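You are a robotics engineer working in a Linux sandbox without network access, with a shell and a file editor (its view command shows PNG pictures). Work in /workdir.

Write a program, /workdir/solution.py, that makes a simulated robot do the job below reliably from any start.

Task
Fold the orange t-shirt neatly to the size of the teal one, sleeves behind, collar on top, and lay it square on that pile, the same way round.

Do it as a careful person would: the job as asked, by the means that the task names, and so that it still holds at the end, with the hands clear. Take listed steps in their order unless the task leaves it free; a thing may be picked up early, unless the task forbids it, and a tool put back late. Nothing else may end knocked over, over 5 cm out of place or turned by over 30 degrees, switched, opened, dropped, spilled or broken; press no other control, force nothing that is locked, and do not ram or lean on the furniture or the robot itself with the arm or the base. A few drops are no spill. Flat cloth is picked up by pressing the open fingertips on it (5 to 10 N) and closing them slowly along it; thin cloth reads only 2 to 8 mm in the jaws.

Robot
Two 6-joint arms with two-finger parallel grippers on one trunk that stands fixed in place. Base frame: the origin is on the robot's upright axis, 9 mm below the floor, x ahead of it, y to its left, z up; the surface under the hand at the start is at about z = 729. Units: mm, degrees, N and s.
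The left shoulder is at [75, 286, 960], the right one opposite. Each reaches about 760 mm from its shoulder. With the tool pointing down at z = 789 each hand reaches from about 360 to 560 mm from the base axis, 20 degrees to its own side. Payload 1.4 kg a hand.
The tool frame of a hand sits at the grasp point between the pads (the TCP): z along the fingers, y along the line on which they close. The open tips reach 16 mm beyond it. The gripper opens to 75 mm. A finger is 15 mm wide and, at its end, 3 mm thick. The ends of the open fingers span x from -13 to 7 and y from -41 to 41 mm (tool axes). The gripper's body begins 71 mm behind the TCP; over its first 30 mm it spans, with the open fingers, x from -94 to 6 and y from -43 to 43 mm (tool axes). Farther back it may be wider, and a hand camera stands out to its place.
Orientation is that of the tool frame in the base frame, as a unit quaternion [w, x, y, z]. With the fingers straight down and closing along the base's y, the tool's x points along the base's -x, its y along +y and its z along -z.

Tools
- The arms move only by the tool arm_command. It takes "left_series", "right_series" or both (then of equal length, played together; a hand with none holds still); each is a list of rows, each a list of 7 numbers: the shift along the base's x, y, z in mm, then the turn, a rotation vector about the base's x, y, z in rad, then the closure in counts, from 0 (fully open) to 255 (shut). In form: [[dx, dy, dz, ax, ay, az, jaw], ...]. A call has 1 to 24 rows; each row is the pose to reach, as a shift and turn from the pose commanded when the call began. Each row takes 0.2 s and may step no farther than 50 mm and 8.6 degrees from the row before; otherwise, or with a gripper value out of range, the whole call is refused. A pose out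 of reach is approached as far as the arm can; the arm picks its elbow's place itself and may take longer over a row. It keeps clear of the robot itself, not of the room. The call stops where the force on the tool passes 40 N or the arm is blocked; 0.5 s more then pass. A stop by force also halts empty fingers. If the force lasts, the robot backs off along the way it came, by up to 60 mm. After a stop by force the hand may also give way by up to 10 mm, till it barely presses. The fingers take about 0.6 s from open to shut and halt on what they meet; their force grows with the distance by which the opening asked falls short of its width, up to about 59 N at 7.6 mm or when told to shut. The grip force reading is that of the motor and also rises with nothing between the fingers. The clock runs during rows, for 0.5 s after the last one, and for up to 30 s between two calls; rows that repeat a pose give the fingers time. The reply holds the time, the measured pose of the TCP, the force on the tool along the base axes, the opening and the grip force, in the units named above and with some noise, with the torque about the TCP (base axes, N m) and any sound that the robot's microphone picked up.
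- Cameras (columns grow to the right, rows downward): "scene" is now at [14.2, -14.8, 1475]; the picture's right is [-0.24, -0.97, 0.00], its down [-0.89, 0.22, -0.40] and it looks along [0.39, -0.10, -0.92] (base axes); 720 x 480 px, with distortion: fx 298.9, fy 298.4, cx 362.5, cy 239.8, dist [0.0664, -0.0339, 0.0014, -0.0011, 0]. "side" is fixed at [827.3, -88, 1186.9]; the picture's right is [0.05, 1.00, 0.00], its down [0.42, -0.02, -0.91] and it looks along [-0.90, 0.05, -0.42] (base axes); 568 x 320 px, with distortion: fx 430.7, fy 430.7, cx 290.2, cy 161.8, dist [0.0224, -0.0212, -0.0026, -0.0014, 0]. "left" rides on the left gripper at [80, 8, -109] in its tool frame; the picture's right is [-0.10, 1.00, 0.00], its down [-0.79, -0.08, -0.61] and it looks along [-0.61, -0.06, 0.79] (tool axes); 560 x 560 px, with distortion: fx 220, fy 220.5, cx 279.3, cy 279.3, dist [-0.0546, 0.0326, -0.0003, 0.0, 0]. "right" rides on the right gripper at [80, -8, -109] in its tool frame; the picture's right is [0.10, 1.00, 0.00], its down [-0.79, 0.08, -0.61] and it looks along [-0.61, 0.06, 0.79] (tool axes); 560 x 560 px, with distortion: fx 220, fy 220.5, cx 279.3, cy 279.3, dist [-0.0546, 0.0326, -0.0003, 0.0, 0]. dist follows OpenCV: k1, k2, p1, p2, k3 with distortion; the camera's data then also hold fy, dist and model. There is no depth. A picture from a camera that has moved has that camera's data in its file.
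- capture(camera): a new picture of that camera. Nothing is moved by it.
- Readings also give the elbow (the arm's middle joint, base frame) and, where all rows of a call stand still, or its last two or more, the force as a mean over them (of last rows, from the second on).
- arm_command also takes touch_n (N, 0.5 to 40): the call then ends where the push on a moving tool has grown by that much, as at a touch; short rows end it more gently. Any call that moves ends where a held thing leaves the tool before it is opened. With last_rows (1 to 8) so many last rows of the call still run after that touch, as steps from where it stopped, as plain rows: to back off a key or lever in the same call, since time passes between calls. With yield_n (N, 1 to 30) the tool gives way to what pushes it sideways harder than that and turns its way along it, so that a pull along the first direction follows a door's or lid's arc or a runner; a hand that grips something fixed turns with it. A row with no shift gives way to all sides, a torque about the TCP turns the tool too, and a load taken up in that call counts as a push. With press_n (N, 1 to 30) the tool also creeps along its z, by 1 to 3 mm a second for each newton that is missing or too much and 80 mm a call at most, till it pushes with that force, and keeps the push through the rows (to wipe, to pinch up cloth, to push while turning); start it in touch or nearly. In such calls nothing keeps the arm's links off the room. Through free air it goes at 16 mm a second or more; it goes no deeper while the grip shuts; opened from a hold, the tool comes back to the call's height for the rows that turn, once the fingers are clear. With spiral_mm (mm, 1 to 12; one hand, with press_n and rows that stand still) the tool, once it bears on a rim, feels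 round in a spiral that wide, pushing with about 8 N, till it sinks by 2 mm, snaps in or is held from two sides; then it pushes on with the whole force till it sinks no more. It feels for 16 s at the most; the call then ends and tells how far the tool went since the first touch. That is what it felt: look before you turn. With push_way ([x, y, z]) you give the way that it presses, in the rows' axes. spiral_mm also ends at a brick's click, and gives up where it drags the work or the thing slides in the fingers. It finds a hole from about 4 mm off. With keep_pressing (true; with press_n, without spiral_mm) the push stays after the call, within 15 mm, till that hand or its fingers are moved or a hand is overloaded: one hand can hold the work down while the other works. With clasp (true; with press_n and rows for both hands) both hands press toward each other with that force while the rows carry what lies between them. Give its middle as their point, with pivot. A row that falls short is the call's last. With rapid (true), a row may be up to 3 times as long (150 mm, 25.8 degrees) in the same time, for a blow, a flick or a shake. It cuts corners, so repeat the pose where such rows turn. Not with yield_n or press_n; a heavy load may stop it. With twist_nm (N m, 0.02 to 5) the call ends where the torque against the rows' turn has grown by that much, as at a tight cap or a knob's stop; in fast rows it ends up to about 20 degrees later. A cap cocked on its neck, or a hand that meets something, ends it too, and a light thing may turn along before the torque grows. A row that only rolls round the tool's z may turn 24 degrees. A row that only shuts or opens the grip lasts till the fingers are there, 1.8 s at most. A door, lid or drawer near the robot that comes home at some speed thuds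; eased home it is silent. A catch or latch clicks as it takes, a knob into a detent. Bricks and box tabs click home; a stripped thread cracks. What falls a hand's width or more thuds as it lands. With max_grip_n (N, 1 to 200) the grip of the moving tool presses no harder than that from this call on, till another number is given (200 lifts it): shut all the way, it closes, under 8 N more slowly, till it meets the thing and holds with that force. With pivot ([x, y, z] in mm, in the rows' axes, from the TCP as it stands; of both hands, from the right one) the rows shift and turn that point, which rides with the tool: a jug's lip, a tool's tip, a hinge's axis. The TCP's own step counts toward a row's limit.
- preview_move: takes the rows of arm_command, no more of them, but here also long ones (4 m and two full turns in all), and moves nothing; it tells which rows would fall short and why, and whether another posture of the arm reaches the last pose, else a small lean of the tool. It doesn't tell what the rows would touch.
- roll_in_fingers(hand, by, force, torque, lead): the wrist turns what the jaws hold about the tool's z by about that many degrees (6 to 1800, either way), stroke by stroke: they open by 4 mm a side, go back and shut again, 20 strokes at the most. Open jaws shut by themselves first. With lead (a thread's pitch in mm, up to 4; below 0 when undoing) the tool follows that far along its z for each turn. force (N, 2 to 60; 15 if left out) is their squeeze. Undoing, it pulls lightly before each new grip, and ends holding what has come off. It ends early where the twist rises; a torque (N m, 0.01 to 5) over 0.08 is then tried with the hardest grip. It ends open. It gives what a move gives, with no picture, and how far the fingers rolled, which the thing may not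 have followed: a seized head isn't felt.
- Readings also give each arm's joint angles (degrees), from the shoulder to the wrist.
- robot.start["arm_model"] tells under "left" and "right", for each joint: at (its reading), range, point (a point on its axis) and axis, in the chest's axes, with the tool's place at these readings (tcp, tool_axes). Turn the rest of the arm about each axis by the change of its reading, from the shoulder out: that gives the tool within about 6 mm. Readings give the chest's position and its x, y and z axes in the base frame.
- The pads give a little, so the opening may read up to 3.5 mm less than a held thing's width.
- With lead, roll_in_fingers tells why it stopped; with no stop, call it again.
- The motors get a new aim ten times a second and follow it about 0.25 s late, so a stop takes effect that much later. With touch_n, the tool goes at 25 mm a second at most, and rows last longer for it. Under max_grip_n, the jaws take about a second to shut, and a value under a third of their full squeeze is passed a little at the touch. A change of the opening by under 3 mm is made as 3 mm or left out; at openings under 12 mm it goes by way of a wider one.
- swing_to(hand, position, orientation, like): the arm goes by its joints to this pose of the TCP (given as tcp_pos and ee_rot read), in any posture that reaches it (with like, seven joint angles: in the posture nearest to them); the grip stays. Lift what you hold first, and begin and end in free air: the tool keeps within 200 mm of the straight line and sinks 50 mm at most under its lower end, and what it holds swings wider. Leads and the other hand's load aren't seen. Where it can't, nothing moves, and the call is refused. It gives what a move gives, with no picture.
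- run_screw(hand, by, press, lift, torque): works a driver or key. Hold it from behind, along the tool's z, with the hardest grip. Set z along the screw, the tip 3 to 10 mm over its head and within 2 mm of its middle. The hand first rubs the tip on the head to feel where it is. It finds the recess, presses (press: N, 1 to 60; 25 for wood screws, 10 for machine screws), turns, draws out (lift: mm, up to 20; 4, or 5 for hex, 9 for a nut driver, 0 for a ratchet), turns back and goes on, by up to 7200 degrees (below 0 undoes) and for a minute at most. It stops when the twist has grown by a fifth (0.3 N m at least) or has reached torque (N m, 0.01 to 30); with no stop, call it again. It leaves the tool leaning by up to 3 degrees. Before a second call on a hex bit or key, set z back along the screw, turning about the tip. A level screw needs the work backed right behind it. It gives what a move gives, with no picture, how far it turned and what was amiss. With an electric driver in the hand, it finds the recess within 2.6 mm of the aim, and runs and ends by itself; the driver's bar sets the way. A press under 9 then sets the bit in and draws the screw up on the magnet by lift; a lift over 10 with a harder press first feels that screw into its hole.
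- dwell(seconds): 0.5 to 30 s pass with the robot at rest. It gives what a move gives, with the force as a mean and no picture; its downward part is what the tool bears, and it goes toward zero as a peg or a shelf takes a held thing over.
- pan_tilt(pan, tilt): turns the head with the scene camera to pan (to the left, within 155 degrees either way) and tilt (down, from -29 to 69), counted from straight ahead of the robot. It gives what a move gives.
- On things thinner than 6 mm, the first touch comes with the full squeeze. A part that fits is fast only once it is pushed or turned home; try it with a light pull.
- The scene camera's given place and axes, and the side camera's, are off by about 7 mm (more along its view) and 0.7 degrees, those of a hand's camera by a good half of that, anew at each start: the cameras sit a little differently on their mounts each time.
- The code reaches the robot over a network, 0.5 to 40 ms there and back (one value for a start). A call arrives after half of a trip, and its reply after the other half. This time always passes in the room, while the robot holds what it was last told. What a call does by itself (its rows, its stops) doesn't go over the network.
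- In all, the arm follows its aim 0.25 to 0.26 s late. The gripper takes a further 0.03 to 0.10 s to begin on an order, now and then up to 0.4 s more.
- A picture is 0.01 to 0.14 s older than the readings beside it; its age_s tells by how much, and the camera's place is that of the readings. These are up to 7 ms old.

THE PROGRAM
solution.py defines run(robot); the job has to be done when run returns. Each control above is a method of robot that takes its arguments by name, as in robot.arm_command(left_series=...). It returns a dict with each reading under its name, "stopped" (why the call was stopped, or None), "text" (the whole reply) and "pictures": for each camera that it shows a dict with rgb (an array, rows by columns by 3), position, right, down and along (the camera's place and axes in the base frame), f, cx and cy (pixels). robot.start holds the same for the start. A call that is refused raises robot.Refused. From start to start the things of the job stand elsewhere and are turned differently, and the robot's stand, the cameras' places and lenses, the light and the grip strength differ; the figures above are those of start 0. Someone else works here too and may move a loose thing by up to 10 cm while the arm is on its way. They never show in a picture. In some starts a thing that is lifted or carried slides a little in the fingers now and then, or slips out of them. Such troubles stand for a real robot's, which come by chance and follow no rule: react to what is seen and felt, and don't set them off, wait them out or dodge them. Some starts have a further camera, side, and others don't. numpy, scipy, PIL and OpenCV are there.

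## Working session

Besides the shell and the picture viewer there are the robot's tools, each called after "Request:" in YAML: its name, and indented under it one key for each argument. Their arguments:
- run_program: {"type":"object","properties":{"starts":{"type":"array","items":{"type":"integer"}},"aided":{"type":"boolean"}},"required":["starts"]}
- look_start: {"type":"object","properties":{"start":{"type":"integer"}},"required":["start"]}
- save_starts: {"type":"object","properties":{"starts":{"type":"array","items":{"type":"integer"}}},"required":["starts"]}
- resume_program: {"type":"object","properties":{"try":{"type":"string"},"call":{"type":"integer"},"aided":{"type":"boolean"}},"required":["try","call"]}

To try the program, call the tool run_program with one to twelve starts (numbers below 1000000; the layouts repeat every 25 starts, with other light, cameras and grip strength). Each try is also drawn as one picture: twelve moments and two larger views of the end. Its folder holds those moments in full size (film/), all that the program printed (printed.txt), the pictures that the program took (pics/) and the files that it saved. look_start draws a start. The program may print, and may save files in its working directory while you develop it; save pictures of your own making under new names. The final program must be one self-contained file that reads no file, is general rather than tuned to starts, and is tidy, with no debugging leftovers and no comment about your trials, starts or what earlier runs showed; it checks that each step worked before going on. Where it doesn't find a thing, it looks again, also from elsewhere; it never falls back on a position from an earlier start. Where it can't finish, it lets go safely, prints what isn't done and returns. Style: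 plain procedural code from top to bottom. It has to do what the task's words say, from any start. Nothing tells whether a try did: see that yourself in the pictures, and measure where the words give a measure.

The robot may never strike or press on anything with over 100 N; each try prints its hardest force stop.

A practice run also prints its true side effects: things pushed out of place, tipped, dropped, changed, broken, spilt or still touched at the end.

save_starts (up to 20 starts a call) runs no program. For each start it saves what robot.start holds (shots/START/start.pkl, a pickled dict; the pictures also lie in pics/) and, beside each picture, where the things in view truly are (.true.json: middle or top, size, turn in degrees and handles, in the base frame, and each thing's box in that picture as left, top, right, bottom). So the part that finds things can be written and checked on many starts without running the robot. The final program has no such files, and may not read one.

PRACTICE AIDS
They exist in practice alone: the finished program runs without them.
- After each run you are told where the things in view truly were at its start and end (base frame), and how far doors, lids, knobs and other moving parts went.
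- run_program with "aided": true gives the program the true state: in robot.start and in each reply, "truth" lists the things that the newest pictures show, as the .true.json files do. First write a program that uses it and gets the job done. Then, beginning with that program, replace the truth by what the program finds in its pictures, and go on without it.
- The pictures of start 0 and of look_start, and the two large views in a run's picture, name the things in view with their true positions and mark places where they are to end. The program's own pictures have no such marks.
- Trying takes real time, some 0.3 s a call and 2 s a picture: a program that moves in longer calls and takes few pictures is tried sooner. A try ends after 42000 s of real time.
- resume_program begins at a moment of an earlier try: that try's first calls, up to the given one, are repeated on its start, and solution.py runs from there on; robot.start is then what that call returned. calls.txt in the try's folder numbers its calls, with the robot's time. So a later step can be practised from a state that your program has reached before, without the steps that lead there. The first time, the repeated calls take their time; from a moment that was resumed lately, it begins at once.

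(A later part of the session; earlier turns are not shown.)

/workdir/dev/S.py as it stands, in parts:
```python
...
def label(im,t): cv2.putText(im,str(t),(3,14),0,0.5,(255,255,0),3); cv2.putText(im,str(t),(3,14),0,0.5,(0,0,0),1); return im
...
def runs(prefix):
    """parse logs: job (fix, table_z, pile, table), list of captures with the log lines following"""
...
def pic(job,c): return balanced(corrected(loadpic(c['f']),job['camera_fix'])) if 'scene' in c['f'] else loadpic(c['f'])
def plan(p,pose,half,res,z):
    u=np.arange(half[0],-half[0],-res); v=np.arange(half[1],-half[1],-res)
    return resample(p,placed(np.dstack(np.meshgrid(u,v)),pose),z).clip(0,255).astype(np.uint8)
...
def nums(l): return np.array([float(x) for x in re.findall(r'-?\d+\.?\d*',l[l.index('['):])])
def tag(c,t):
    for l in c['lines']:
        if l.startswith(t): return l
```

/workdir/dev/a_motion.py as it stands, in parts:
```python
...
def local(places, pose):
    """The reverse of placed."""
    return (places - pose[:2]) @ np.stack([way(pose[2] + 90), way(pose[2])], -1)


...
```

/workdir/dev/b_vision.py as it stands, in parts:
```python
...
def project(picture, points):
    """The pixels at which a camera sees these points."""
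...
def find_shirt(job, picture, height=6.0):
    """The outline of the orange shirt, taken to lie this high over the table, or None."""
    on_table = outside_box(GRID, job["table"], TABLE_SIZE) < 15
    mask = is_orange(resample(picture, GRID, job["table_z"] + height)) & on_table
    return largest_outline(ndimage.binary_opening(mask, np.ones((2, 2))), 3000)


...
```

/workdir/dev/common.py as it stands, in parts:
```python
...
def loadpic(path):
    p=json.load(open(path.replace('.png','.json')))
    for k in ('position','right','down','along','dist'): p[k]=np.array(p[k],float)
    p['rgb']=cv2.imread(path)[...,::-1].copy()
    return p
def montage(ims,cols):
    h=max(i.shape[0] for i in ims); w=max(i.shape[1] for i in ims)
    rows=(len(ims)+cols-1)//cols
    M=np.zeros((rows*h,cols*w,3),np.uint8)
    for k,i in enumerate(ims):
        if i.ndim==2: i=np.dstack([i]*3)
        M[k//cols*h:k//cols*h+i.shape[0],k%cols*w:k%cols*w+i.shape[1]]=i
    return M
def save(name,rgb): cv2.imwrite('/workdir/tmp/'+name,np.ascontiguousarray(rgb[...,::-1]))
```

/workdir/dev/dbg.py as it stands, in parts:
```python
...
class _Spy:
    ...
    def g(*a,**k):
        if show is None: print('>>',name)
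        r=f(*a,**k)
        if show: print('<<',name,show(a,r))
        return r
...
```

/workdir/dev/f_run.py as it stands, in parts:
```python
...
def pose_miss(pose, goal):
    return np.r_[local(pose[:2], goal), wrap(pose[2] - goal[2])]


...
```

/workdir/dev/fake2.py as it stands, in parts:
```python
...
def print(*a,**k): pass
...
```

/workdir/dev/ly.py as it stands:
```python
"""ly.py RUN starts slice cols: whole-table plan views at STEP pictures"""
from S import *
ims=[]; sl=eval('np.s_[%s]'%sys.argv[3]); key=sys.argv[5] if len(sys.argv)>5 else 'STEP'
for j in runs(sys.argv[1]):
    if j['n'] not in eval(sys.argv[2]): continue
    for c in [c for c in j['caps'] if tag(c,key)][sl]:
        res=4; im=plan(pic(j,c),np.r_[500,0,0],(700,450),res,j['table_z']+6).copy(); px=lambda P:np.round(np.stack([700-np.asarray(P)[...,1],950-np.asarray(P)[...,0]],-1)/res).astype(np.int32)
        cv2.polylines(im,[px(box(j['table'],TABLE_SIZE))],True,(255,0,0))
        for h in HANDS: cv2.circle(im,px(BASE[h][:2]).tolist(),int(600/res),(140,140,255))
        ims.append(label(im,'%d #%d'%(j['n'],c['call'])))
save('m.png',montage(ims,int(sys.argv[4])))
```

```bash
cd /workdir/dev && cat sum.py pl.py && python3 sum.py 064 | cut -c1-1100
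```

```text
"""sum.py RUN: one compact line of events per start"""
import sys,glob,re
for d in sorted(glob.glob(f'/workdir/runs/{sys.argv[1]}*'),key=lambda d:int(d.split('start')[1])):
    out=[]; t=''; n=''
    for l in open(d+'/log.txt'):
        l=l.rstrip(); m=re.match(r'#(\d+) t([\d.]+)',l)
        if m: n,t=m.groups()
        if l.startswith('>> '):
            a={'spread_by_corners':'spread','take_by_hem':'HEM','lay_open':'','fold_first_side':'S1@'+n,'fold_second_side':'S2@'+n,'fold_in_half':'H4@'+n,'slide':'sl','lay_side':'side','pat_down':'','draw_onto_pile':'T@'+n}.get(l[3:],l[3:])
            if a: out.append(a)
        elif l.startswith('<< pinch') and l.endswith('False'): out.append('miss')
        elif l.startswith('<< lower_grips') and 'None' not in l: out.append(l.split()[-1])
        elif l=='<< corner_grips True': out.append('sp')
        elif l.startswith('<< lies_neatly'): out.append('NEAT' if 'True' in l else 'UNNEAT')
        elif l.startswith('<< fold_and_stack') and not l.endswith(('is not folded','None')): out.append('BAD:'+l.split()[-1])
        elif l.startswith('<< lift_taut'): out.append(l.split()[-1])
        elif l.startswith('PLAN collar'): out.append('('+l[12:l.index('[')].strip()+')')
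        elif l.startswith('PILE MOVED folded teal'): v=[float(x) for x in re.findall(r'-?\d+\.?\d*',l)]; out.append('PM%s:%.0f'%(n,((v[0]-v[3])**2+(v[1]-v[4])**2)**.5))
        elif l.startswith(('BAD','OK','Not done')): out.append(l[:60])
        elif 'Error' in l or 'Refused' in l: out.append(l[:80])
        elif '!!' in l: out.append('!'+('lean' if 'leant' in l else 'body' if "robot's body" in l else 'reach' if 'out of reach' in l else l[l.index('!!')+3:][:30])+n)
    print(d.split('start')[1],'t'+t,*out)
"""pl.py RUN names cols [starts] [size]: plan views of the PLAN/CLOSE/end pictures with these names"""
from S import *
names=sys.argv[2].split(','); cols=int(sys.argv[3]); N=int(sys.argv[5]) if len(sys.argv)>5 else 1500//cols; ims=[]
for r in sys.argv[1].split(','):
  for j in runs(r):
    if len(sys.argv)>4 and sys.argv[4] and j['n'] not in eval(sys.argv[4]): continue
    for c in j['caps']:
        for l in c['lines']:
            w=l.split()
            if len(w)>2 and w[0] in('PLAN','CLOSE','STEP') and w[1] in names:
                v=nums(l); H=150 if w[0]!='PLAN' or w[1] in('packet','top') else 250; z=v[3] if w[0]=='CLOSE' else 56 if w[1] in('end','top') else 10
                im=plan(pic(j,c),v[:3],(H,H),2*H/N,j['table_z']+z)[:N,:N].copy(); q=lambda v:tuple((N/2+np.array(v)*N/2/H).astype(int).tolist())
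                if H==150: cv2.rectangle(im,q((-92,-111)),q((92,111)),(0,0,255))
                if w[1] in('collar','neck'): cv2.circle(im,q((0,-100)),2,(0,0,255))
                ims.append(label(im,'%d '%j['n']+l[len(w[0])+1:l.index('[')].replace('collar ','')))
save('m.png',montage(ims[:48],cols))
376 t314.8 make_room sp 401 HEM 276 (17 w101 m0.76) S1@67 side S2@84 H4@96 sl !stopped in row 5 (left hand): 105 miss sl PM123:39 sl PM128:26 sl PM133:17 sl T@140 NEAT push_home PM165:83 NEAT
379 t348.8 make_room sp 404 HEM 263 (14 w101 m0.95) S1@66 side side S2@96 H4@108 sl sl sl sl sl T@144 T@156 UNNEAT push_home UNNEAT BAD:pile Not done: the t-shirt does not lie neatly on the pile.
383 t349.3 make_room sp 398 HEM 274 (21 w102 m0.77) S1@64 side S2@81 H4@93 sl sl PM111:169 PM112:4 sl PM116:32 sl sl T@127 UNNEAT take_off_pile draw_nearer make_room BAD:pile sl PM163:66 sl PM167:19 !body168 sl PM174:70 !body175 !body177 Not done: the t-shirt does not lie neatly on the pile.
384 t501.5 make_room sp 399 HEM 296 (15 w95 m0.83) S1@67 side draw_nearer PM91:3 low1 411 HEM 285 (11 w97 m0.40) S1@117 side side side S2@160 H4@172 sl sl PM190:77 sl PM195:42 sl PM200:21 sl sl T@212 UNNEAT push_home PM237:132 UNNEAT BAD:pile Not done: the pile is not back in its place. Not done: the t-shirt does not lie neatly on the pile.
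387 t327.5 make_room sl PM40:184 PM41:100 sp 406 HEM 275 (17 w101 m0.81) S1@73 side S2@90 H4@102 sl sl sl PM125:178 PM126:91 T@129 NEAT push_home UNNEAT BAD:pile Not done: the t-shirt does not lie neatly on the pile.
388 t327.3 make_room sp 369 HEM 287 (27 w100 m0.79) S1@63 side S2@80 H4@92 sl !stopped in row 1 (left hand): 102 miss sl PM120:115 sl T@128 UNNEAT take_off_pile draw_nearer make_room BAD:pile low1 418 sl PM175:108 Not done: the t-shirt is not folded.
391 t385.4 make_room sl PM40:132 PM41:66 sp 407 !reach62 HEM 278 (22 w100 m0.85) S1@74 side side S2@104 H4@116 sl sl sl PM139:127 PM140:34 T@142 PM148:8 sl T@155 UNNEAT push_home PM181:113 PM182:37 UNNEAT BAD:pile Not done: the t-shirt does not lie neatly on the pile.
392 t489.4 make_room sl PM40:136 PM41:87 sl PM45:94 sp 228 low1 346 low1 374 sp 490 low1 443 HEM 271 (23 w103 m0.85) S1@135 side S2@152 H4@164 sl PM173:4 miss sl PM190:186 PM191:14 sl PM195:38 sl sl sl T@211 NEAT push_home PM236:122 PM237:5 NEAT Not done: the pile is not back in its place.
394 t316.4 make_room sl PM41:9 sl PM47:9 sl draw_nearer low1 263 low1 345 low1 484 low1 432 HEM 287 (85 w94 m0.60) (67 w100 m0.66) S1@136 side Not done: the t-shirt is not folded.
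395 t378.9 make_room sl PM40:95 PM41:76 sl PM46:81 PM47:11 sp 417 HEM 282 (25 w99 m0.82) S1@80 side S2@97 H4@109 sl make_room BAD:pile sp 291 low1 421 sl PM161:138 sl PM167:10 sl PM173:9 Not done: the pile is not back in its place. Not done: the t-shirt is not folded.
396 t382.7 make_room sp 277 low1 363 low2 303 sp 459 low1 437 HEM 284 (24 w105 m0.69) S1@122 side S2@139 H4@151 sl sl T@172 UNNEAT push_home UNNEAT BAD:pile Not done: the t-shirt does not lie neatly on the pile.
399 t325.6 make_room sp 375 HEM 259 (38 w91 m0.79) S1@66 side S2@83 H4@95 sl sl PM113:101 sl PM118:5 sl sl T@129 UNNEAT take_off_pile draw_nearer make_room BAD:pile sl PM165:91 Not done: the t-shirt does not lie neatly on the pile.
```

```bash
cd /workdir/dev && cat > st.py <<'EOF'
"""st.py RUN [starts] [size]: per start the last S1, strip, first and last packet, first top, last top"""
from S import *
N=int(sys.argv[3]) if len(sys.argv)>3 else 130; ims=[]
for j in runs(sys.argv[1]):
    if len(sys.argv)>2 and sys.argv[2] and j['n'] not in eval(sys.argv[2]): continue
    for name,k in(('S1',-1),('strip',-1),('packet',0),('packet',-1),('top',0),('top',-1)):
        cs=[c for c in j['caps'] if tag(c,'PLAN '+name)]
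        if not cs: ims.append(np.zeros((N,N,3),np.uint8)); continue
        c=cs[k]; l=tag(c,'PLAN '+name); v=nums(l); H=150 if name in('packet','top') else 250
        im=plan(pic(j,c),v[:3],(H,H),2*H/N,j['table_z']+(56 if name=='top' else 10))[:N,:N].copy(); q=lambda v:tuple((N/2+np.array(v)*N/2/H).astype(int).tolist())
        if H==150: cv2.rectangle(im,q((-92,-111)),q((92,111)),(0,0,255))
        ims.append(label(im,j['n'] if name=='S1' else l[6+len(name):l.index('[')]))
save('m.png',montage(ims,12 if N<150 else 6))
EOF
python3 st.py 064
```

```text
(no output)
```

View /workdir/tmp/m.png

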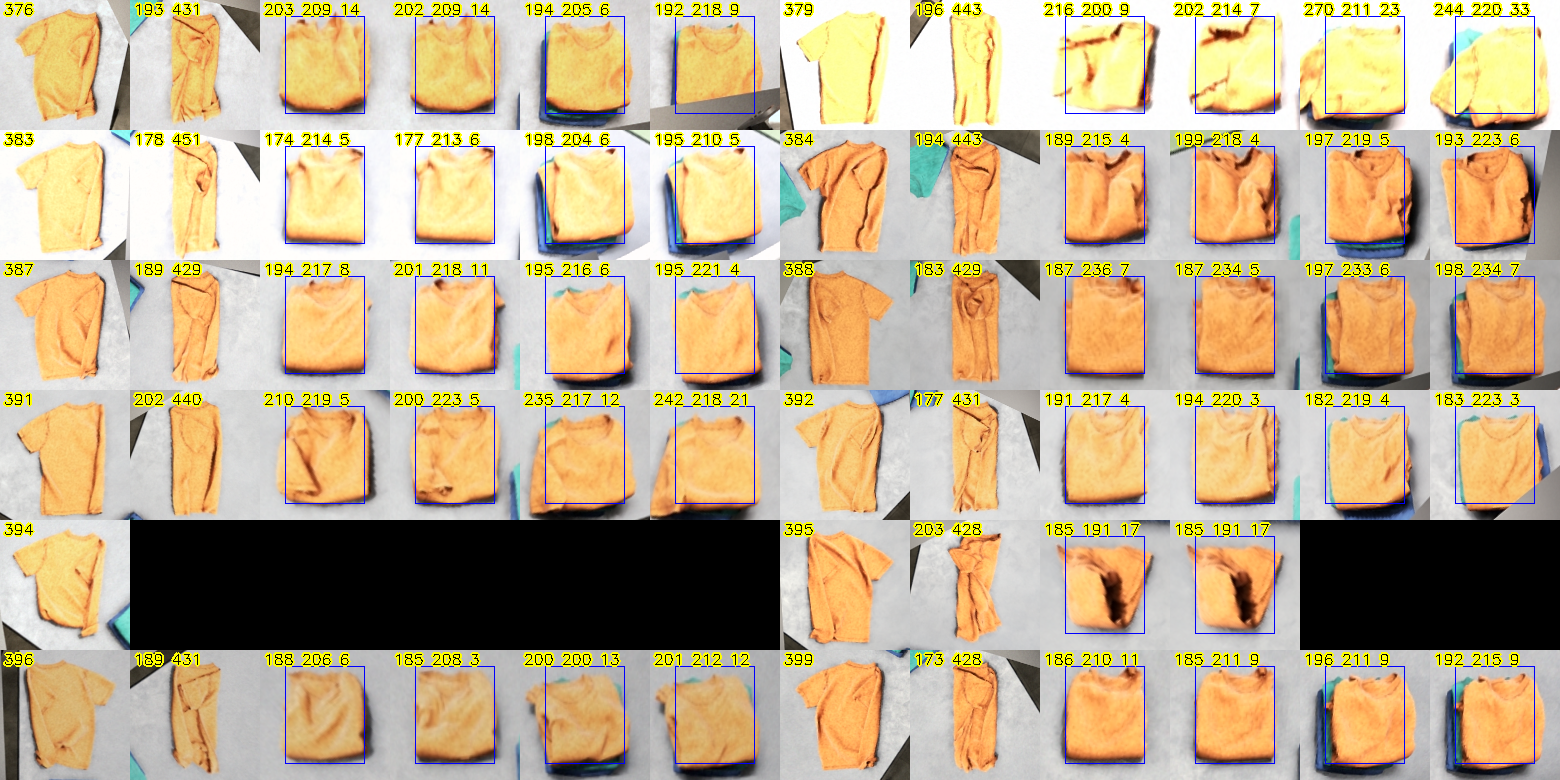

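View /workdir/runs/064_start376/film.png

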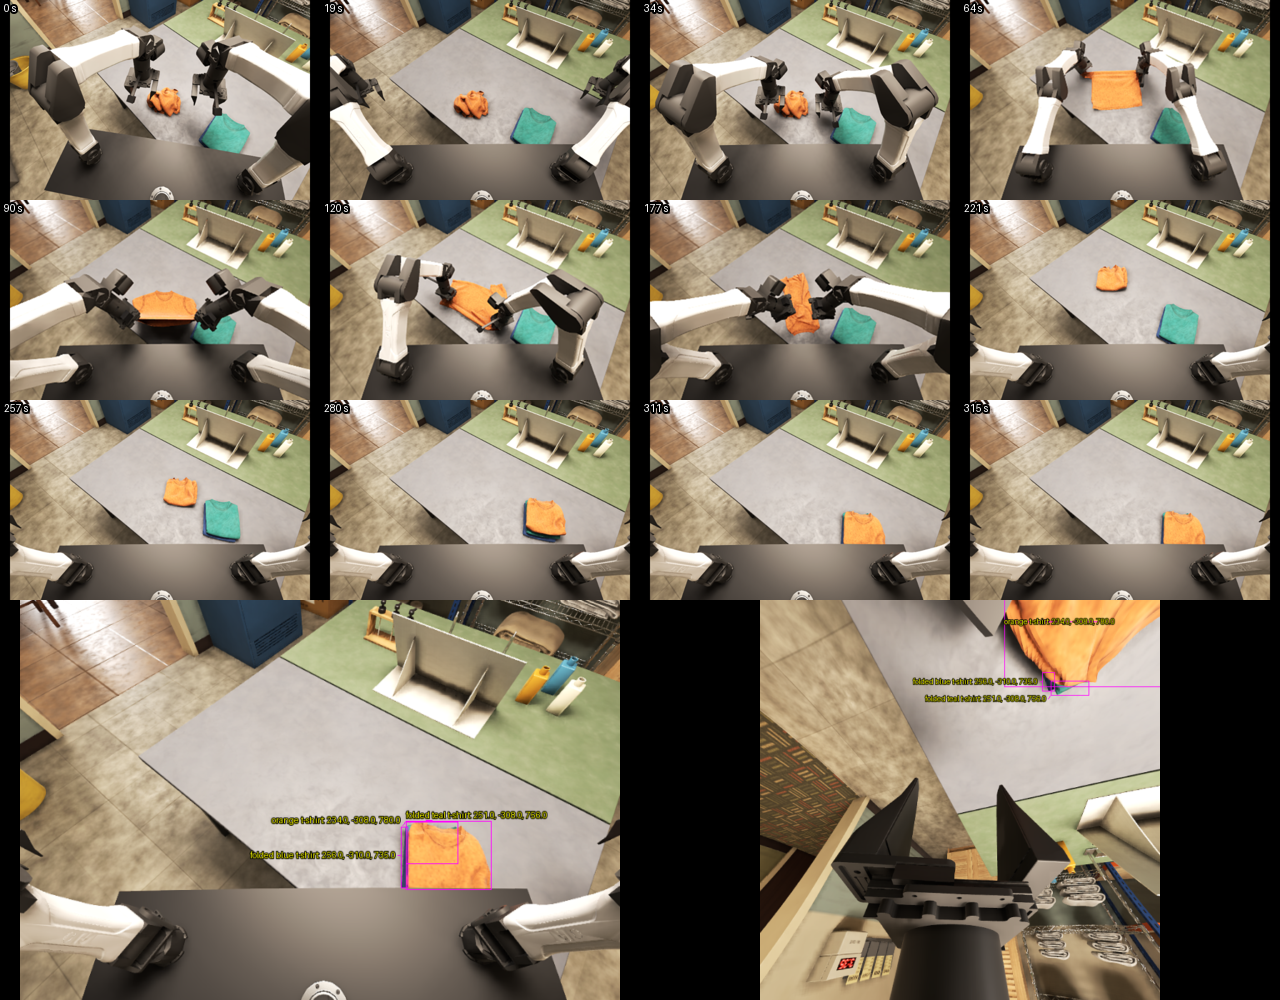

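```bash
cd /workdir/dev && for n in 376 383 384 387 388 391 392 394 395 399; do echo == $n; grep "PLAN pile\|PLAN push\|PLAN top\|PLAN short" ../runs/064_start$n/log.txt | sed 's/PLAN //; s/\.[0-9]*//g; s/  */ /g; s/\[ /[/g' | tr '\n' ';'; echo; done; tail -4 ../runs/064_start376/log.txt | cut -c1-700; ls ../runs/064_start376/film | tail -4
```

```text
== 376
pile [266 -282 -30] [370 -342 -30] 0 right (0, 0) 7;pile [293 -310 -22] [370 -342 -30] 0 right (0, 0) 7;pile [314 -325 -15] [370 -342 -30] 0 right (0, 0) 7;short [-2 -3];top 194 205 6 [328 -331 -9] [-9 -1 0];top 195 212 6 [331 -333 -8] [-8 -9 -1 ];push [331 -333 -8] [-11 81 21] 7 right;top 192 218 9 [250 -305 -9] [-8 -11 -1];
== 383
pile [152 -404 -29] [326 -503 -29 ] 133 right (0, 35) 7;pile [284 -514 -8 ] [326 -503 -29 ] 0 right (0, 0) 7;pile [313 -501 -11] [326 -503 -29 ] 0 right (0, 0) 7;short [-1 -3];top 198 204 6 [309 -501 -15] [-9 2 9];top 195 210 5 [309 -502 -16] [-6 -0 10];pile [315 -501 -11] [152 -404 -29 ] 124 right (0, 0) 4;pile [256 -472 -33] [152 -404 -29 ] 133 right (0, 0) 4;pile [240 -463 -33] [152 -404 -29 ] 152 right (0, 65) 7;
== 384
pile [257 -185 -44] [373 -297 -45] 0 right (0, 0) 7;pile [319 -230 -51] [373 -297 -45] 0 right (0, 0) 7;pile [348 -257 -60] [373 -297 -45] 0 right (0, 0) 7;short [-4 -2];top 197 219 5 [359 -272 -66] [-8 6 0];top 198 224 4 [365 -278 -63] [-13 -4 -2 ];push [365 -278 -63] [7 140 -18] 9 right;top 193 223 6 [273 -162 -78] [18 -1 8];
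== 387
pile [472 -75 -22] [399 -345 -22] 0 right (0, 0) 7;pile [393 -349 -21] [472 -75 -22] 0 right (0, 0) 7;short [-1 -2];top 195 216 6 [475 -84 -19] [-7 -14 4];top 195 220 5 [473 -89 -20 ] [-4 -17 7 ];top 195 221 4 [472 -91 -21] [-2 -17 8];
== 388
pile [215 -337 -12 ] [333 -362 -12] 4 right (0, 0) 7;short [-2 -1];top 197 233 6 [328 -360 -16] [-15 -0 2 ];top 198 234 7 [328 -362 -17] [-14 -1 3];pile [325 -359 -14] [215 -336 -12] 72 right (0, 35) 7;
== 391
pile [683 -24 20] [632 -217 20] 84 right (0, -35) 7;pile [633 -217 21] [533 -79 20] 6 right (0, 0) 7;short [-3 -1 ];top 235 217 12 [542 -92 21] [9 -16 7 ];top 243 222 23 [542 -91 19] [12 -21 11];push [542 -91 19] [-14 -155 -0] 17 right;top 242 218 21 [683 -32 26] [18 -18 5];
== 392
pile [313 -201 -69] [313 -521 -69] 0 right (0, 0) 7;pile [338 -424 -98 ] [313 -521 -69] 0 right (0, 0) 7;pile [311 -512 -78] [355 -314 -69] 0 right (0, 0) 7;pile [389 -327 -26] [355 -314 -69] 0 right (0, 0) 7;pile [352 -320 -48] [355 -314 -69] 0 right (0, 0) 7;short [-1 -2 ];top 182 219 4 [352 -321 -48] [-10 -11 2 ];top 183 222 4 [352 -320 -49] [-12 -13 4];push [352 -320 -49] [-4 124 20 ] 4 right;top 183 223 3 [290 -207 -39] [-13 -13 3 ];
== 394
pile [710 158 33] [659 -34 33] 119 left (0, -35) 7;pile [718 153 34] [659 -34 33] 118 left (0, -35) 7;pile [726 149 33] [659 -34 33] 125 left (0, -35) 7;
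== 395
pile [654 77 35] [654 -162 35] 92 right (0, -35) 7;pile [620 -89 54] [654 -162 35] 21 right (0, 0) 7;pile [663 -168 49] [654 77 35] 103 right (0, -35) 7;pile [678 -31 30] [654 77 35] 106 right (0, -35) 7;pile [687 -27 32] [654 77 35] 111 right (0, -35) 7;
== 399
pile [263 -381 -35] [361 -451 -35] 0 right (0, 0) 7;pile [340 -445 -5] [361 -451 -35] 0 right (0, 0) 7;pile [345 -446 -3] [361 -451 -35] 0 right (0, 0) 7;short [-1 -3];top 196 211 9 [348 -445 -2] [-17 -9 2];top 192 215 9 [348 -445 -3] [-15 -11 2];pile [346 -446 -3] [263 -381 -35] 1 right (0, 0) 7;
TRUTH {'orange t-shirt': {'centre': [234.0, -308.0, 780.0], 'corners': [[136.0, -387.0, 776.0], [324.0, -394.0, 768.0], [344.0, -242.0, 797.0], [175.0, -205.0, 779.0]], 'top_z': 806.0, 'own_corners': [[296.0, -294.0, 788.0], [317.0, -384.0, 768.0], [200.0, -286.0, 772.0], [219.0, -342.0, 781.0]], 'lies_open': 0.26, 'neck': [338.0, -323.0, 773.0]}, 'folded teal t-shirt': {'centre': [251.0, -308.0, 756.0], 'size': [189.0, 229.0, 21.0], 'yaw': -100.0, 'tilt': 0, 'foot_top_z': [746.0, 767.0]}, 'folded blue t-shirt': {'centre': [256.0, -310.0, 735.0], 'size': [189.0, 229.0, 21.0], 'yaw': -105.0, 'tilt': 0, 'foot_top_z': [723.0, 748.0]}}
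<< lies_neatly True
<< fold_and_stack None
The t-shirt lies folded on the pile.
08_257s.png
09_280s.png
10_311s.png
11_315s.png
```

```bash
cd /workdir/dev; grep -h TRUTH ../runs/05[4-9]*/log.txt ../runs/06[0-4]*/log.txt | python3 -c "
import sys
for l in sys.stdin:
    t=eval(l[6:])['orange t-shirt']; c=sorted(t['corners'])[:2]
    if c[0][0]<200: print(t['centre'],t['top_z'],c)
"; grep -l TRUTH ../runs/05[4-9]*/log.txt ../runs/06[0-4]*/log.txt | tr '\n' ' ' | sed 's/..\/runs\///g; s/\/log.txt//g'; python3 - <<'EOF'
exec(open('S.py').read())
ims=[]
for f in (['/workdir/start0/pics/000_side.png']+sorted(glob.glob('/workdir/runs/062_*/pics/*side.png'))[::-5])[:4]:
    p=loadpic(f); im=cv2.resize(p['rgb'].astype(np.uint8),None,fx=1.4,fy=1.4,interpolation=cv2.INTER_CUBIC)
    for z in(793,813,833,893):
        for y in(-420,0,420): cv2.circle(im,(project(p,np.array([[150,y,z]]))[0]*1.4).astype(int).tolist(),2,(255,0,0),-1)
    ims.append(im)
save('m.png',montage(ims,2))
EOF
```

```text
[261.0, -198.0, 780.0] 808.0 [[133.0, -191.0, 782.0], [265.0, -74.0, 778.0]]
[291.0, -319.0, 763.0] 782.0 [[180.0, -384.0, 761.0], [201.0, -221.0, 761.0]]
[217.0, -329.0, 769.0] 820.0 [[121.0, -409.0, 736.0], [153.0, -250.0, 779.0]]
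[253.0, -375.0, 767.0] 796.0 [[138.0, -380.0, 745.0], [230.0, -253.0, 775.0]]
[254.0, -377.0, 767.0] 804.0 [[139.0, -382.0, 745.0], [235.0, -261.0, 785.0]]
[253.0, -376.0, 762.0] 801.0 [[139.0, -385.0, 738.0], [230.0, -261.0, 785.0]]
[259.0, -374.0, 775.0] 805.0 [[141.0, -387.0, 771.0], [235.0, -257.0, 788.0]]
[263.0, -372.0, 775.0] 806.0 [[149.0, -399.0, 770.0], [226.0, -257.0, 784.0]]
[262.0, -374.0, 775.0] 801.0 [[145.0, -393.0, 775.0], [232.0, -257.0, 786.0]]
[251.0, -381.0, 774.0] 800.0 [[137.0, -412.0, 766.0], [222.0, -260.0, 782.0]]
[248.0, -377.0, 774.0] 797.0 [[131.0, -404.0, 768.0], [209.0, -260.0, 777.0]]
[259.0, -375.0, 774.0] 798.0 [[141.0, -389.0, 773.0], [231.0, -254.0, 768.0]]
[262.0, -378.0, 773.0] 798.0 [[144.0, -400.0, 775.0], [224.0, -259.0, 770.0]]
[234.0, -308.0, 780.0] 806.0 [[136.0, -387.0, 776.0], [175.0, -205.0, 779.0]]
[287.0, -147.0, 774.0] 803.0 [[178.0, -107.0, 767.0], [242.0, -275.0, 754.0]]
[308.0, -379.0, 782.0] 803.0 [[184.0, -434.0, 781.0], [239.0, -266.0, 779.0]]
[264.0, -207.0, 780.0] 806.0 [[149.0, -225.0, 788.0], [235.0, -81.0, 774.0]]
054_start352 054_start356 054_start359 054_start360 054_start361 054_start363 054_start374 055_start374 056_start374 057_start374 058_start374 059_start374 060_start374 061_start374 063_start374 064_start376 064_start379 064_start383 064_start384 064_start387 064_start388 064_start391 064_start392 064_start396 064_start399 
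```

View /workdir/tmp/m.png

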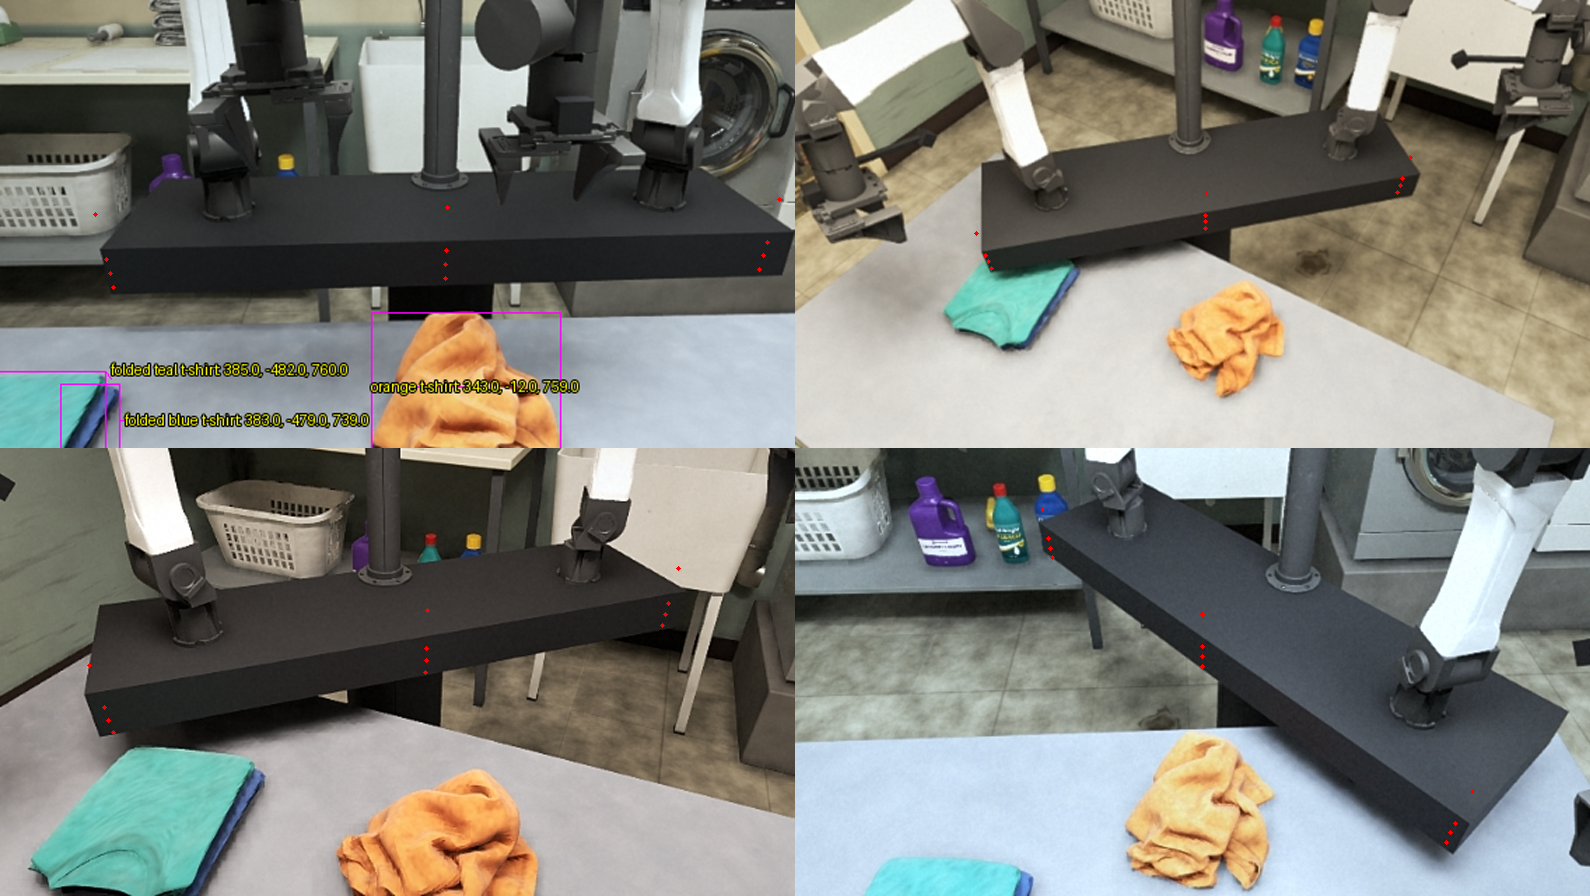

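```bash
cd /workdir/dev && cat > t11.py <<'EOF'
exec(open('S.py').read())
fs=(['/workdir/start0/pics/000_side.png']+sorted(glob.glob('/workdir/runs/062_*/pics/*side.png'))[::-5])[:4]
P=[loadpic(f) for f in fs]
# corners: (pic, y sign, top?, pixel in montage)
C=[(0,-1,1,101,250),(0,-1,0,113,293),(0,1,0,783,274),(0,1,1,795,231),(1,-1,1,981,251),(1,-1,0,990,273),(1,1,1,1419,174),(1,1,0,1412,195),(2,-1,1,85,693),(2,-1,0,101,736),(2,1,1,686,592),(2,1,0,677,625),(3,-1,1,1041,520),(3,-1,0,1047,554),(3,1,1,1469,823),(3,1,0,1454,854)]
def f(g): return np.concatenate([project(P[k],np.array([[g[0],s*g[1],g[2+t]]]))[0]-(np.array([x-795*(k%2),y-448*(k//2)])/1.4) for k,s,t,x,y in C])
r=least_squares(f,[150,430,790,850]); print(r.x,r.fun.std())
for j in runs('064'):
    L=open(j['dir']+'/log.txt').read().split('\n'); S={}; out=[]
    for l in L:
        if l.startswith('PILE MOVED'):
            v=nums(l); k=l.split()[3]; S.setdefault(k+'0',np.r_[v[:2],v[6]]); S[k]=np.r_[v[3:5],v[7]]
        if l.startswith(('PLAN pile','PLAN push','>> draw_onto','TRUTH')) and 'teal' in S and 'blue' in S:
            s=str((pose_miss(S['teal'],S['blue'])-pose_miss(S['teal0'],S['blue0'])).round().astype(int))
            if not out or out[-1]!=s: out.append(s)
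    print(j['n'],*out,'| thick',[int(c['truth'][3]-j['table_z']-(42 if tag(c,'PLAN top') else 0)) for c in j['caps'] if tag(c,'PLAN top') or tag(c,'PLAN packet')])
EOF
python3 t11.py; grep -B3 -A1 '!! stopped in row . (left' ../runs/064_start{376,388}/log.txt | cut -d: -f2- | cut -c1-330; grep -h "lay_collar\|PLAN face\|PLAN S1" ../runs/064_start{379,391,384,394}/log.txt | cut -c1-150
```

```text
[161.3 431.5 795.6 858.4] 3.0985977773594584
376 [2 1 1] [ 4 -4  1] [ 8 -7  2] [-5 -9  3] | thick [50, 47, 39, 37, 37]
379 | thick [47, 47, 47, 47, 47, 37, 34, 28, 28]
383 [ 7 -6  1] [ 9 -8  0] [2 0 1] [1 0 0] | thick [40, 38, 40, 36]
384 [0 0 1] [ 6 -7  0] [10 -5 -2] [12 -3 -2] [-3  2 -3] | thick [57, 49, 48, 40, 40, 40]
387 [ 0  1 -1] [-1 -3 -1] | thick [41, 37, 36, 34, 34]
388 [1 0 0] | thick [43, 43, 38, 36]
391 [-1 -1  0] [0 0 1] [-2  8  3] [ 2  5 -1] | thick [48, 46, 47, 47, 41, 31, 38]
392 [ 63 -17 -15] [ 62 -16 -15] [ 62 -21 -14] [ 56 -14 -14] [ -2 -49 -12] | thick [42, 41, 39, 40, 38, 38]
394 [0 0 0] | thick []
395 [-3  3  1] [-3 -1  0] [0 5 0] [-1  5  1] | thick [85]
396 | thick [48, 44, 46, 41, 41]
399 [ 5 -5  0] [ 6 -4  0] | thick [42, 39, 41, 38]
../runs/064_start376/log.txt-PLAN strip 193 428 [ 439.75   25.04 -167.43] [175.71 180.05 180.49 178.1  174.63 165.3  167.47 183.96 190.25]
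../runs/064_start376/log.txt-#103 t171.2 arm_c n11 | l [245  54 871] F[1 0 0] w44.0 | r [276 -83 876] F[2 1 2] w44.0
../runs/064_start376/log.txt-#104 t172.5 arm_c n3 | l [248  49 764] F[ 0 -1  3] w44.0 | r [278 -79 766] F[0 0 2] w44.0
#105 t174.1 arm_c n5 | l [245  52 755] F[-1  3  6] w44.2 | r [277 -80 747] F[0 0 1] w44.0 !! stopped in row 5 (left hand): the force on the tool passed its limit at 48 N (the readings are from after the stop); the commanded pose is now the measured one
../runs/064_start376/log.txt-#106 t175.5 arm_c n1 | l [247  50 755] F[0 1 6] w40.0 | r [278 -80 747] F[-1  0  1] w40.0
--
../runs/064_start388/log.txt-#99 t170.6 arm_c n11 | l [256  34 873] F[-2  2  0] w44.0 | r [ 253 -104  872] F[4 3 0] w44.0
../runs/064_start388/log.txt-#100 t171.8 arm_c n3 | l [257  32 762] F[-1  0  3] w44.0 | r [ 254 -103  764] F[0 0 4] w44.0
../runs/064_start388/log.txt-#101 t173.3 arm_c n5 | l [255  33 745] F[-4 12 28] w44.0 | r [263 -91 745] F[-1 -1 11] w44.0
#102 t174.7 arm_c n1 | l [247  26 745] F[ 0 -1  0] w2.2 | r [262 -89 743] F[0 0 0] w1.9 !! stopped in row 1 (left hand): the force on the tool passed its limit at 55 N (the readings are from after the stop); the commanded pose is now the measured one
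../runs/064_start388/log.txt-#103 t175.6 arm_c n1 | l [252  27 746] F[-1 -1 -2] w40.3 | r [265 -86 745] F[1 0 1] w39.6
<< lay_collar (('left', 'right'), 'right', array([560.,  20.,   0.]), 1)
PLAN S1 22 [440.06  19.02  95.19] [65.83 53.33 44.81 10.75] [-149.14 -399.86]
PLAN face -1 0.28612897
PLAN S1 22 [439.97  19.05  95.2 ] [65.72 53.23 44.54 10.71] [-149.18 -399.91]
PLAN S1 18 [496.66  36.16  83.27] [ 97.64 104.67 100.02  68.76] [ 151.   -434.37]
PLAN face -1 0.31548938
PLAN S1 20 [497.4   35.94  83.07] [ 98.36 103.85  99.42  67.03] [ 150.99 -434.55]
<< lay_collar (('left', 'right'), 'right', array([560.,  80.,   5.]), 1)
PLAN S1 17 [407.95 207.53  80.98] [73.75 64.65 58.57 39.91] [-150.41 -421.98]
PLAN face -1 0.25368595
PLAN S1 17 [407.89 207.61  81.  ] [73.62 64.55 58.49 39.9 ] [-150.4  -422.08]
PLAN S1 32 [504.47 185.87  71.42] [95.37 97.43 96.32 89.17] [ 150.98 -436.68]
PLAN face -1 0.31307098
PLAN S1 34 [505.61 186.1   71.17] [93.75 96.09 95.19 88.86] [ 150.98 -437.67]
<< lay_collar (('left', 'right'), 'right', array([560.,  40.,   5.]), 1)
PLAN S1 103 [ 514.87 -400.26   79.08] [ 90.71  49.49 -14.46 -61.63] [ 149.96 -212.83]
PLAN S1 103 [ 521.14 -403.34   81.09] [ 90.62  45.64 -20.34 -70.01] [ 149.2  -216.56]
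<< lay_collar (('left', 'right'), 'right', array([560.,  40.,   5.]), -1)
PLAN S1 14 [513.63 -96.3   99.98] [104.74 112.77 110.94  83.35] [ 151.   -429.25]
PLAN face -1 0.26686132
PLAN S1 13 [513.48 -96.43 100.02] [105.03 113.01 111.14  83.4 ] [ 151.   -429.07]
PLAN S1 10 [ 534.07 -103.04  104.35] [106.38  95.38  82.4   64.95] [ 150.81 -435.48]
PLAN face 1 0.6101352
PLAN S1 9 [ 534.24 -103.03  104.31] [106.12  95.16  82.23  64.9 ] [ 150.81 -435.52]
PLAN S1 13 [ 524.72 -108.83  104.95] [107.67 100.83  97.98  73.33] [ 150.85 -431.23]
PLAN face -1 0.27295864
PLAN S1 14 [ 524.59 -108.69  104.97] [107.31 100.95  98.08  73.36] [ 150.85 -431.36]
<< lay_collar (('right', 'left'), 'right', array([ 380.,  220., -180.]), 0)
PLAN S1 62 [455.67 334.9   81.16] [96.86 88.3  82.45 68.6 ] [ 149.96 -332.17]
PLAN S1 64 [455.76 334.89  81.13] [96.69 88.16 82.35 68.6 ] [ 149.99 -332.23]
```

```bash
cd /workdir/dev && cat > s1.py <<'EOF'
"""s1.py RUNS: accepted side lays and their strips"""
from S import *
N=int(sys.argv[2]) if len(sys.argv)>2 else 200; ims=[]
for r in sys.argv[1].split(','):
  for j in runs(r):
    caps=j['caps']
    for i,c in enumerate(caps):
        if tag(c,'>> fold_second_side'):
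            l=tag(c,'PLAN S1'); v=nums(l); o=find_shirt(j,pic(j,c)); u=local(o,v[:3])[:,0]
            tip=o[np.argmax(abs(u-np.median(u)))]; kind='t' if tip[0]>v[0] else 'a'
            im=plan(pic(j,c),v[:3],(200,240),480/N,j['table_z']+10); s=[d for d in caps[i:i+5] if tag(d,'PLAN strip')]
            st=plan(pic(j,s[0]),nums(tag(s[0],'PLAN strip'))[:3],(120,240),480/N,j['table_z']+10) if s else 0*im[:,:N//2]
            ims.append((kind,label(np.hstack([im[:N],st[:N]]),'%d%s %s'%(j['n'],kind,v[3:7].astype(int)))))
save('m.png',montage([im for k,im in sorted(ims,key=lambda x:x[0])],1600*3//(4*N)))
EOF
python3 s1.py 054,064
```

```text
(no output)
```

View /workdir/tmp/m.png

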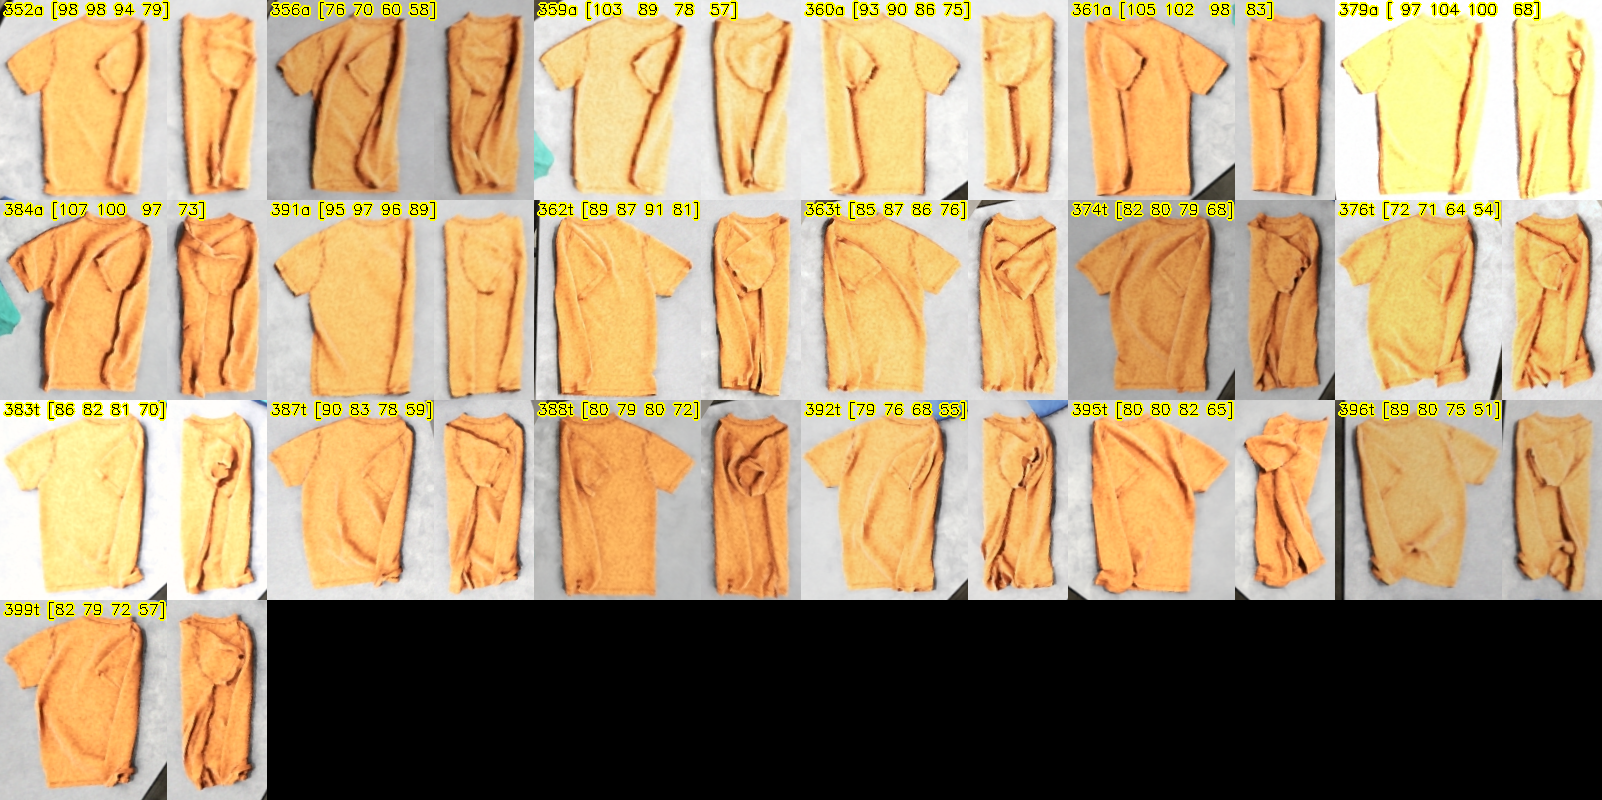

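```bash
cd /workdir/dev; grep -h "PLAN packet" ../runs/064_start{379,376,392,399,384}/log.txt | sed 's/PLAN //; s/\.[0-9]*//g; s/  */ /g; s/\[ /[/g' ; cat lg.sh; ./lg.sh 064 395 109 120 | cut -c1-170; ./lg.sh 064 394 36 42| cut -c1-170;  ./lg.sh 064 394 136 156| cut -c1-170; python3 ly.py 064 "[394]" "0:14" 7
```

```text
packet 216 200 9 [658 22 292] [337 -147 -51] right 1
packet 215 204 8 [706 -106 302] [228 -65 -41 ] right 1
packet 208 211 6 [710 -339 328] [6 5 -14] right 1
packet 202 214 7 [707 -341 337] [4 3 -5] right 1
packet 202 214 7 [704 -341 339] [3 0 -3] right 1
packet 203 209 14 [625 63 0 ] [212 75 10] right 1
packet 202 209 14 [512 -123 -8] [9 -4 0] right 1
packet 191 217 4 [592 -14 26] [154 -220 74] right 1
packet 193 219 5 [630 -262 -39] [17 -9 8] right 1
packet 194 220 3 [627 -279 -45] [4 1 2 ] right 1
packet 186 210 11 [597 1 19] [234 75 22] right 1
packet 185 211 9 [510 -217 -4 ] [9 1 -1] right 1
packet 189 215 4 [604 -70 331] [77 -235 36] right 1
packet 198 217 4 [642 -303 302] [14 -6 7] right 1
packet 199 218 4 [631 -322 295] [-3 5 0] right 1
#!/bin/bash
# lg.sh RUN START FROM TO
awk -v a=$3 -v b=$4 '/^#[0-9]/{n=substr($1,2)+0} n>=a&&n<=b' /workdir/runs/$1_start$2/log.txt | grep -v -E "capture|swing|MOVED folded blue" | sed -E 's/([0-9]{2})\.[0-9]+/\1/g; s/ +/ /g; s/out of reach, approached as far as the arm can//; s/arm_c //' | cut -c1-${5:-230}
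#109 t208 n10 | l [185 538 994] F[-2 -4 -4] w23 | r [ 190 -540 996] F[ 3 -4 2] w24
>> fold_in_half
PLAN strip 200 418 [355 216 91] [184 174 138 136 122 134 144 160 144]
>> slide
#111 t215 n13 | l [353 345 876] F[2 0 0] w75 | r [354 95 878] F[-7 -8 -1] w74
#112 t222 n24 | l [314 210 747] F[-1 2 2] w75 | r [540 102 762] F[-6 -4 5] w74
#113 t224 n8 | l [311 209 864] F[ 0 1 -2] w75 | r [534 94 854] F[-3 -2 -2] w74
#114 t227 n12 | l [185 538 992] F[1 2 0] w75 | r [ 190 -540 997] F[ 2 -3 3] w74
PLAN strip 203 428 [424 163 152] [163 179 149 136 127 133 149 166 152]
#116 t231 n13 | l [295 308 875] F[-2 -2 1] w43 | r [236 184 876] F[ -4 -10 -1] w43
#117 t233 n3 | l [296 308 764] F[1 0 2] w43 | r [244 186 770] F[0 0 2] w43
#118 t234 n5 | l [294 304 743] F[0 0 4] w43 | r [244 181 754] F[ 1 1 16] w43
#119 t235 n1 | l [294 301 744] F[-1 0 4] w2.9 | r [247 190 754] F[-2 -2 12] w1.8
<< pinch l [293. 301.] yaw60 lean-30 r [247. 189.] yaw70 lean19 True
#120 t241 n21 | l [650 118 773] F[3 0 0] w2.9 | r [586 5 773] F[-11 -5 1] w1.6
#37 t37 n2 | l [305 131 865] F[ 0 1 -3] w75 | r [ 305 -132 866] F[ 0 -1 -2] w75
#38 t40 n9 | l [186 537 991] F[2 1 1] w75 | r [ 188 -539 990] F[-1 2 -2] w75
<< survey 
SURVEY 712 [710 158 33] [539 361 47. ] [-7.02 2.75 -2.58 -0.35 0.53 -0.49]
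>> make_room
PLAN pile [710 158 33] [659 -34 33] 119 left (0, -35) 7
>> slide
#41 t59 n11 | l [672 137 858] F[-12 2 0] w75
PILE MOVED folded teal t-shirt [714, 158, 745] [722, 153, 744] -57 -57
#42 t66 n24 | l [606 6 734] F[ 3 -1 0] w75
#136 t277 n18 | l [676 364 942] F[2 0 1] w3.0 | r [676 75 942] F[4 2 0] w2.4
PLAN collar 67 w100 m0.66 [ 539 259 -185] [-50 -59] [ 380. 220. -180.] right
<< lay_collar (('right', 'left'), 'right', array([ 380., 220., -180.]), 0)
>> fold_first_side
#138 t278 n1 | l [677 364 942] F[0 0 0] w40
#139 t280 n4 | l [654 376 982] F[ 1 0 -2] w40
#140 t282 n8 | l [187 536 994] F[3 4 1] w40
#141 t284 n6 | r [666 32 838] F[ 9 3 -2] w2.4
PLAN neck 70 w103 [ 541 249 -192] [-50 -63]
#143 t287 n9 | l [460 165 866] F[-8 3 -1] w43
#144 t288 n3 | l [468 162 757] F[0 0 1] w43
#145 t290 n5 | l [467 164 731] F[ 5 -2 8] w41
#146 t295 n1 | l [467 166 731] F[3 1 7] w4.2
<< pinch l [468. 164.] yaw-10 lean0 True
>> lay_side
#147 t299 n11 | l [ 458 213 1049] F[-2 0 -4] w3.8 | r [ 668 -14 1041] F[-3 0 -1] w2.4
#148 t303 n13 | l [ 192 509 1123] F[0 1 1] w4.0 | r [ 161 155 1134] F[-1 -5 -6] w2.4
#149 t306 n12 | l [612 484 743] F[-12 -3 1] w3.8 | r [577 126 747] F[ 6 7 -1] w2.4
#150 t310 n13 | r [490 139 748] F[-1 -1 1] w2.6
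#151 t311 n1 | l [612 477 742] F[3 0 0] w33 | r [488 134 745] F[-2 -2 0] w34
#152 t313 n5 | l [603 483 885] F[-4 -2 -1] w33 | r [467 121 886] F[-6 -7 -4] w34
#153 t316 n13 | l [188 542 997] F[1 2 2] w33 | r [ 190 -541 994] F[ 1 0 -1] w34
PLAN S1 62 [455 334 81] [96 88 82 68 ] [ 149 -332]
PLAN S1 64 [455 334 81] [96 88 82 68 ] [ 149 -332]
<< fold_and_stack the t-shirt is not folded
Not done: the t-shirt is not folded.
```

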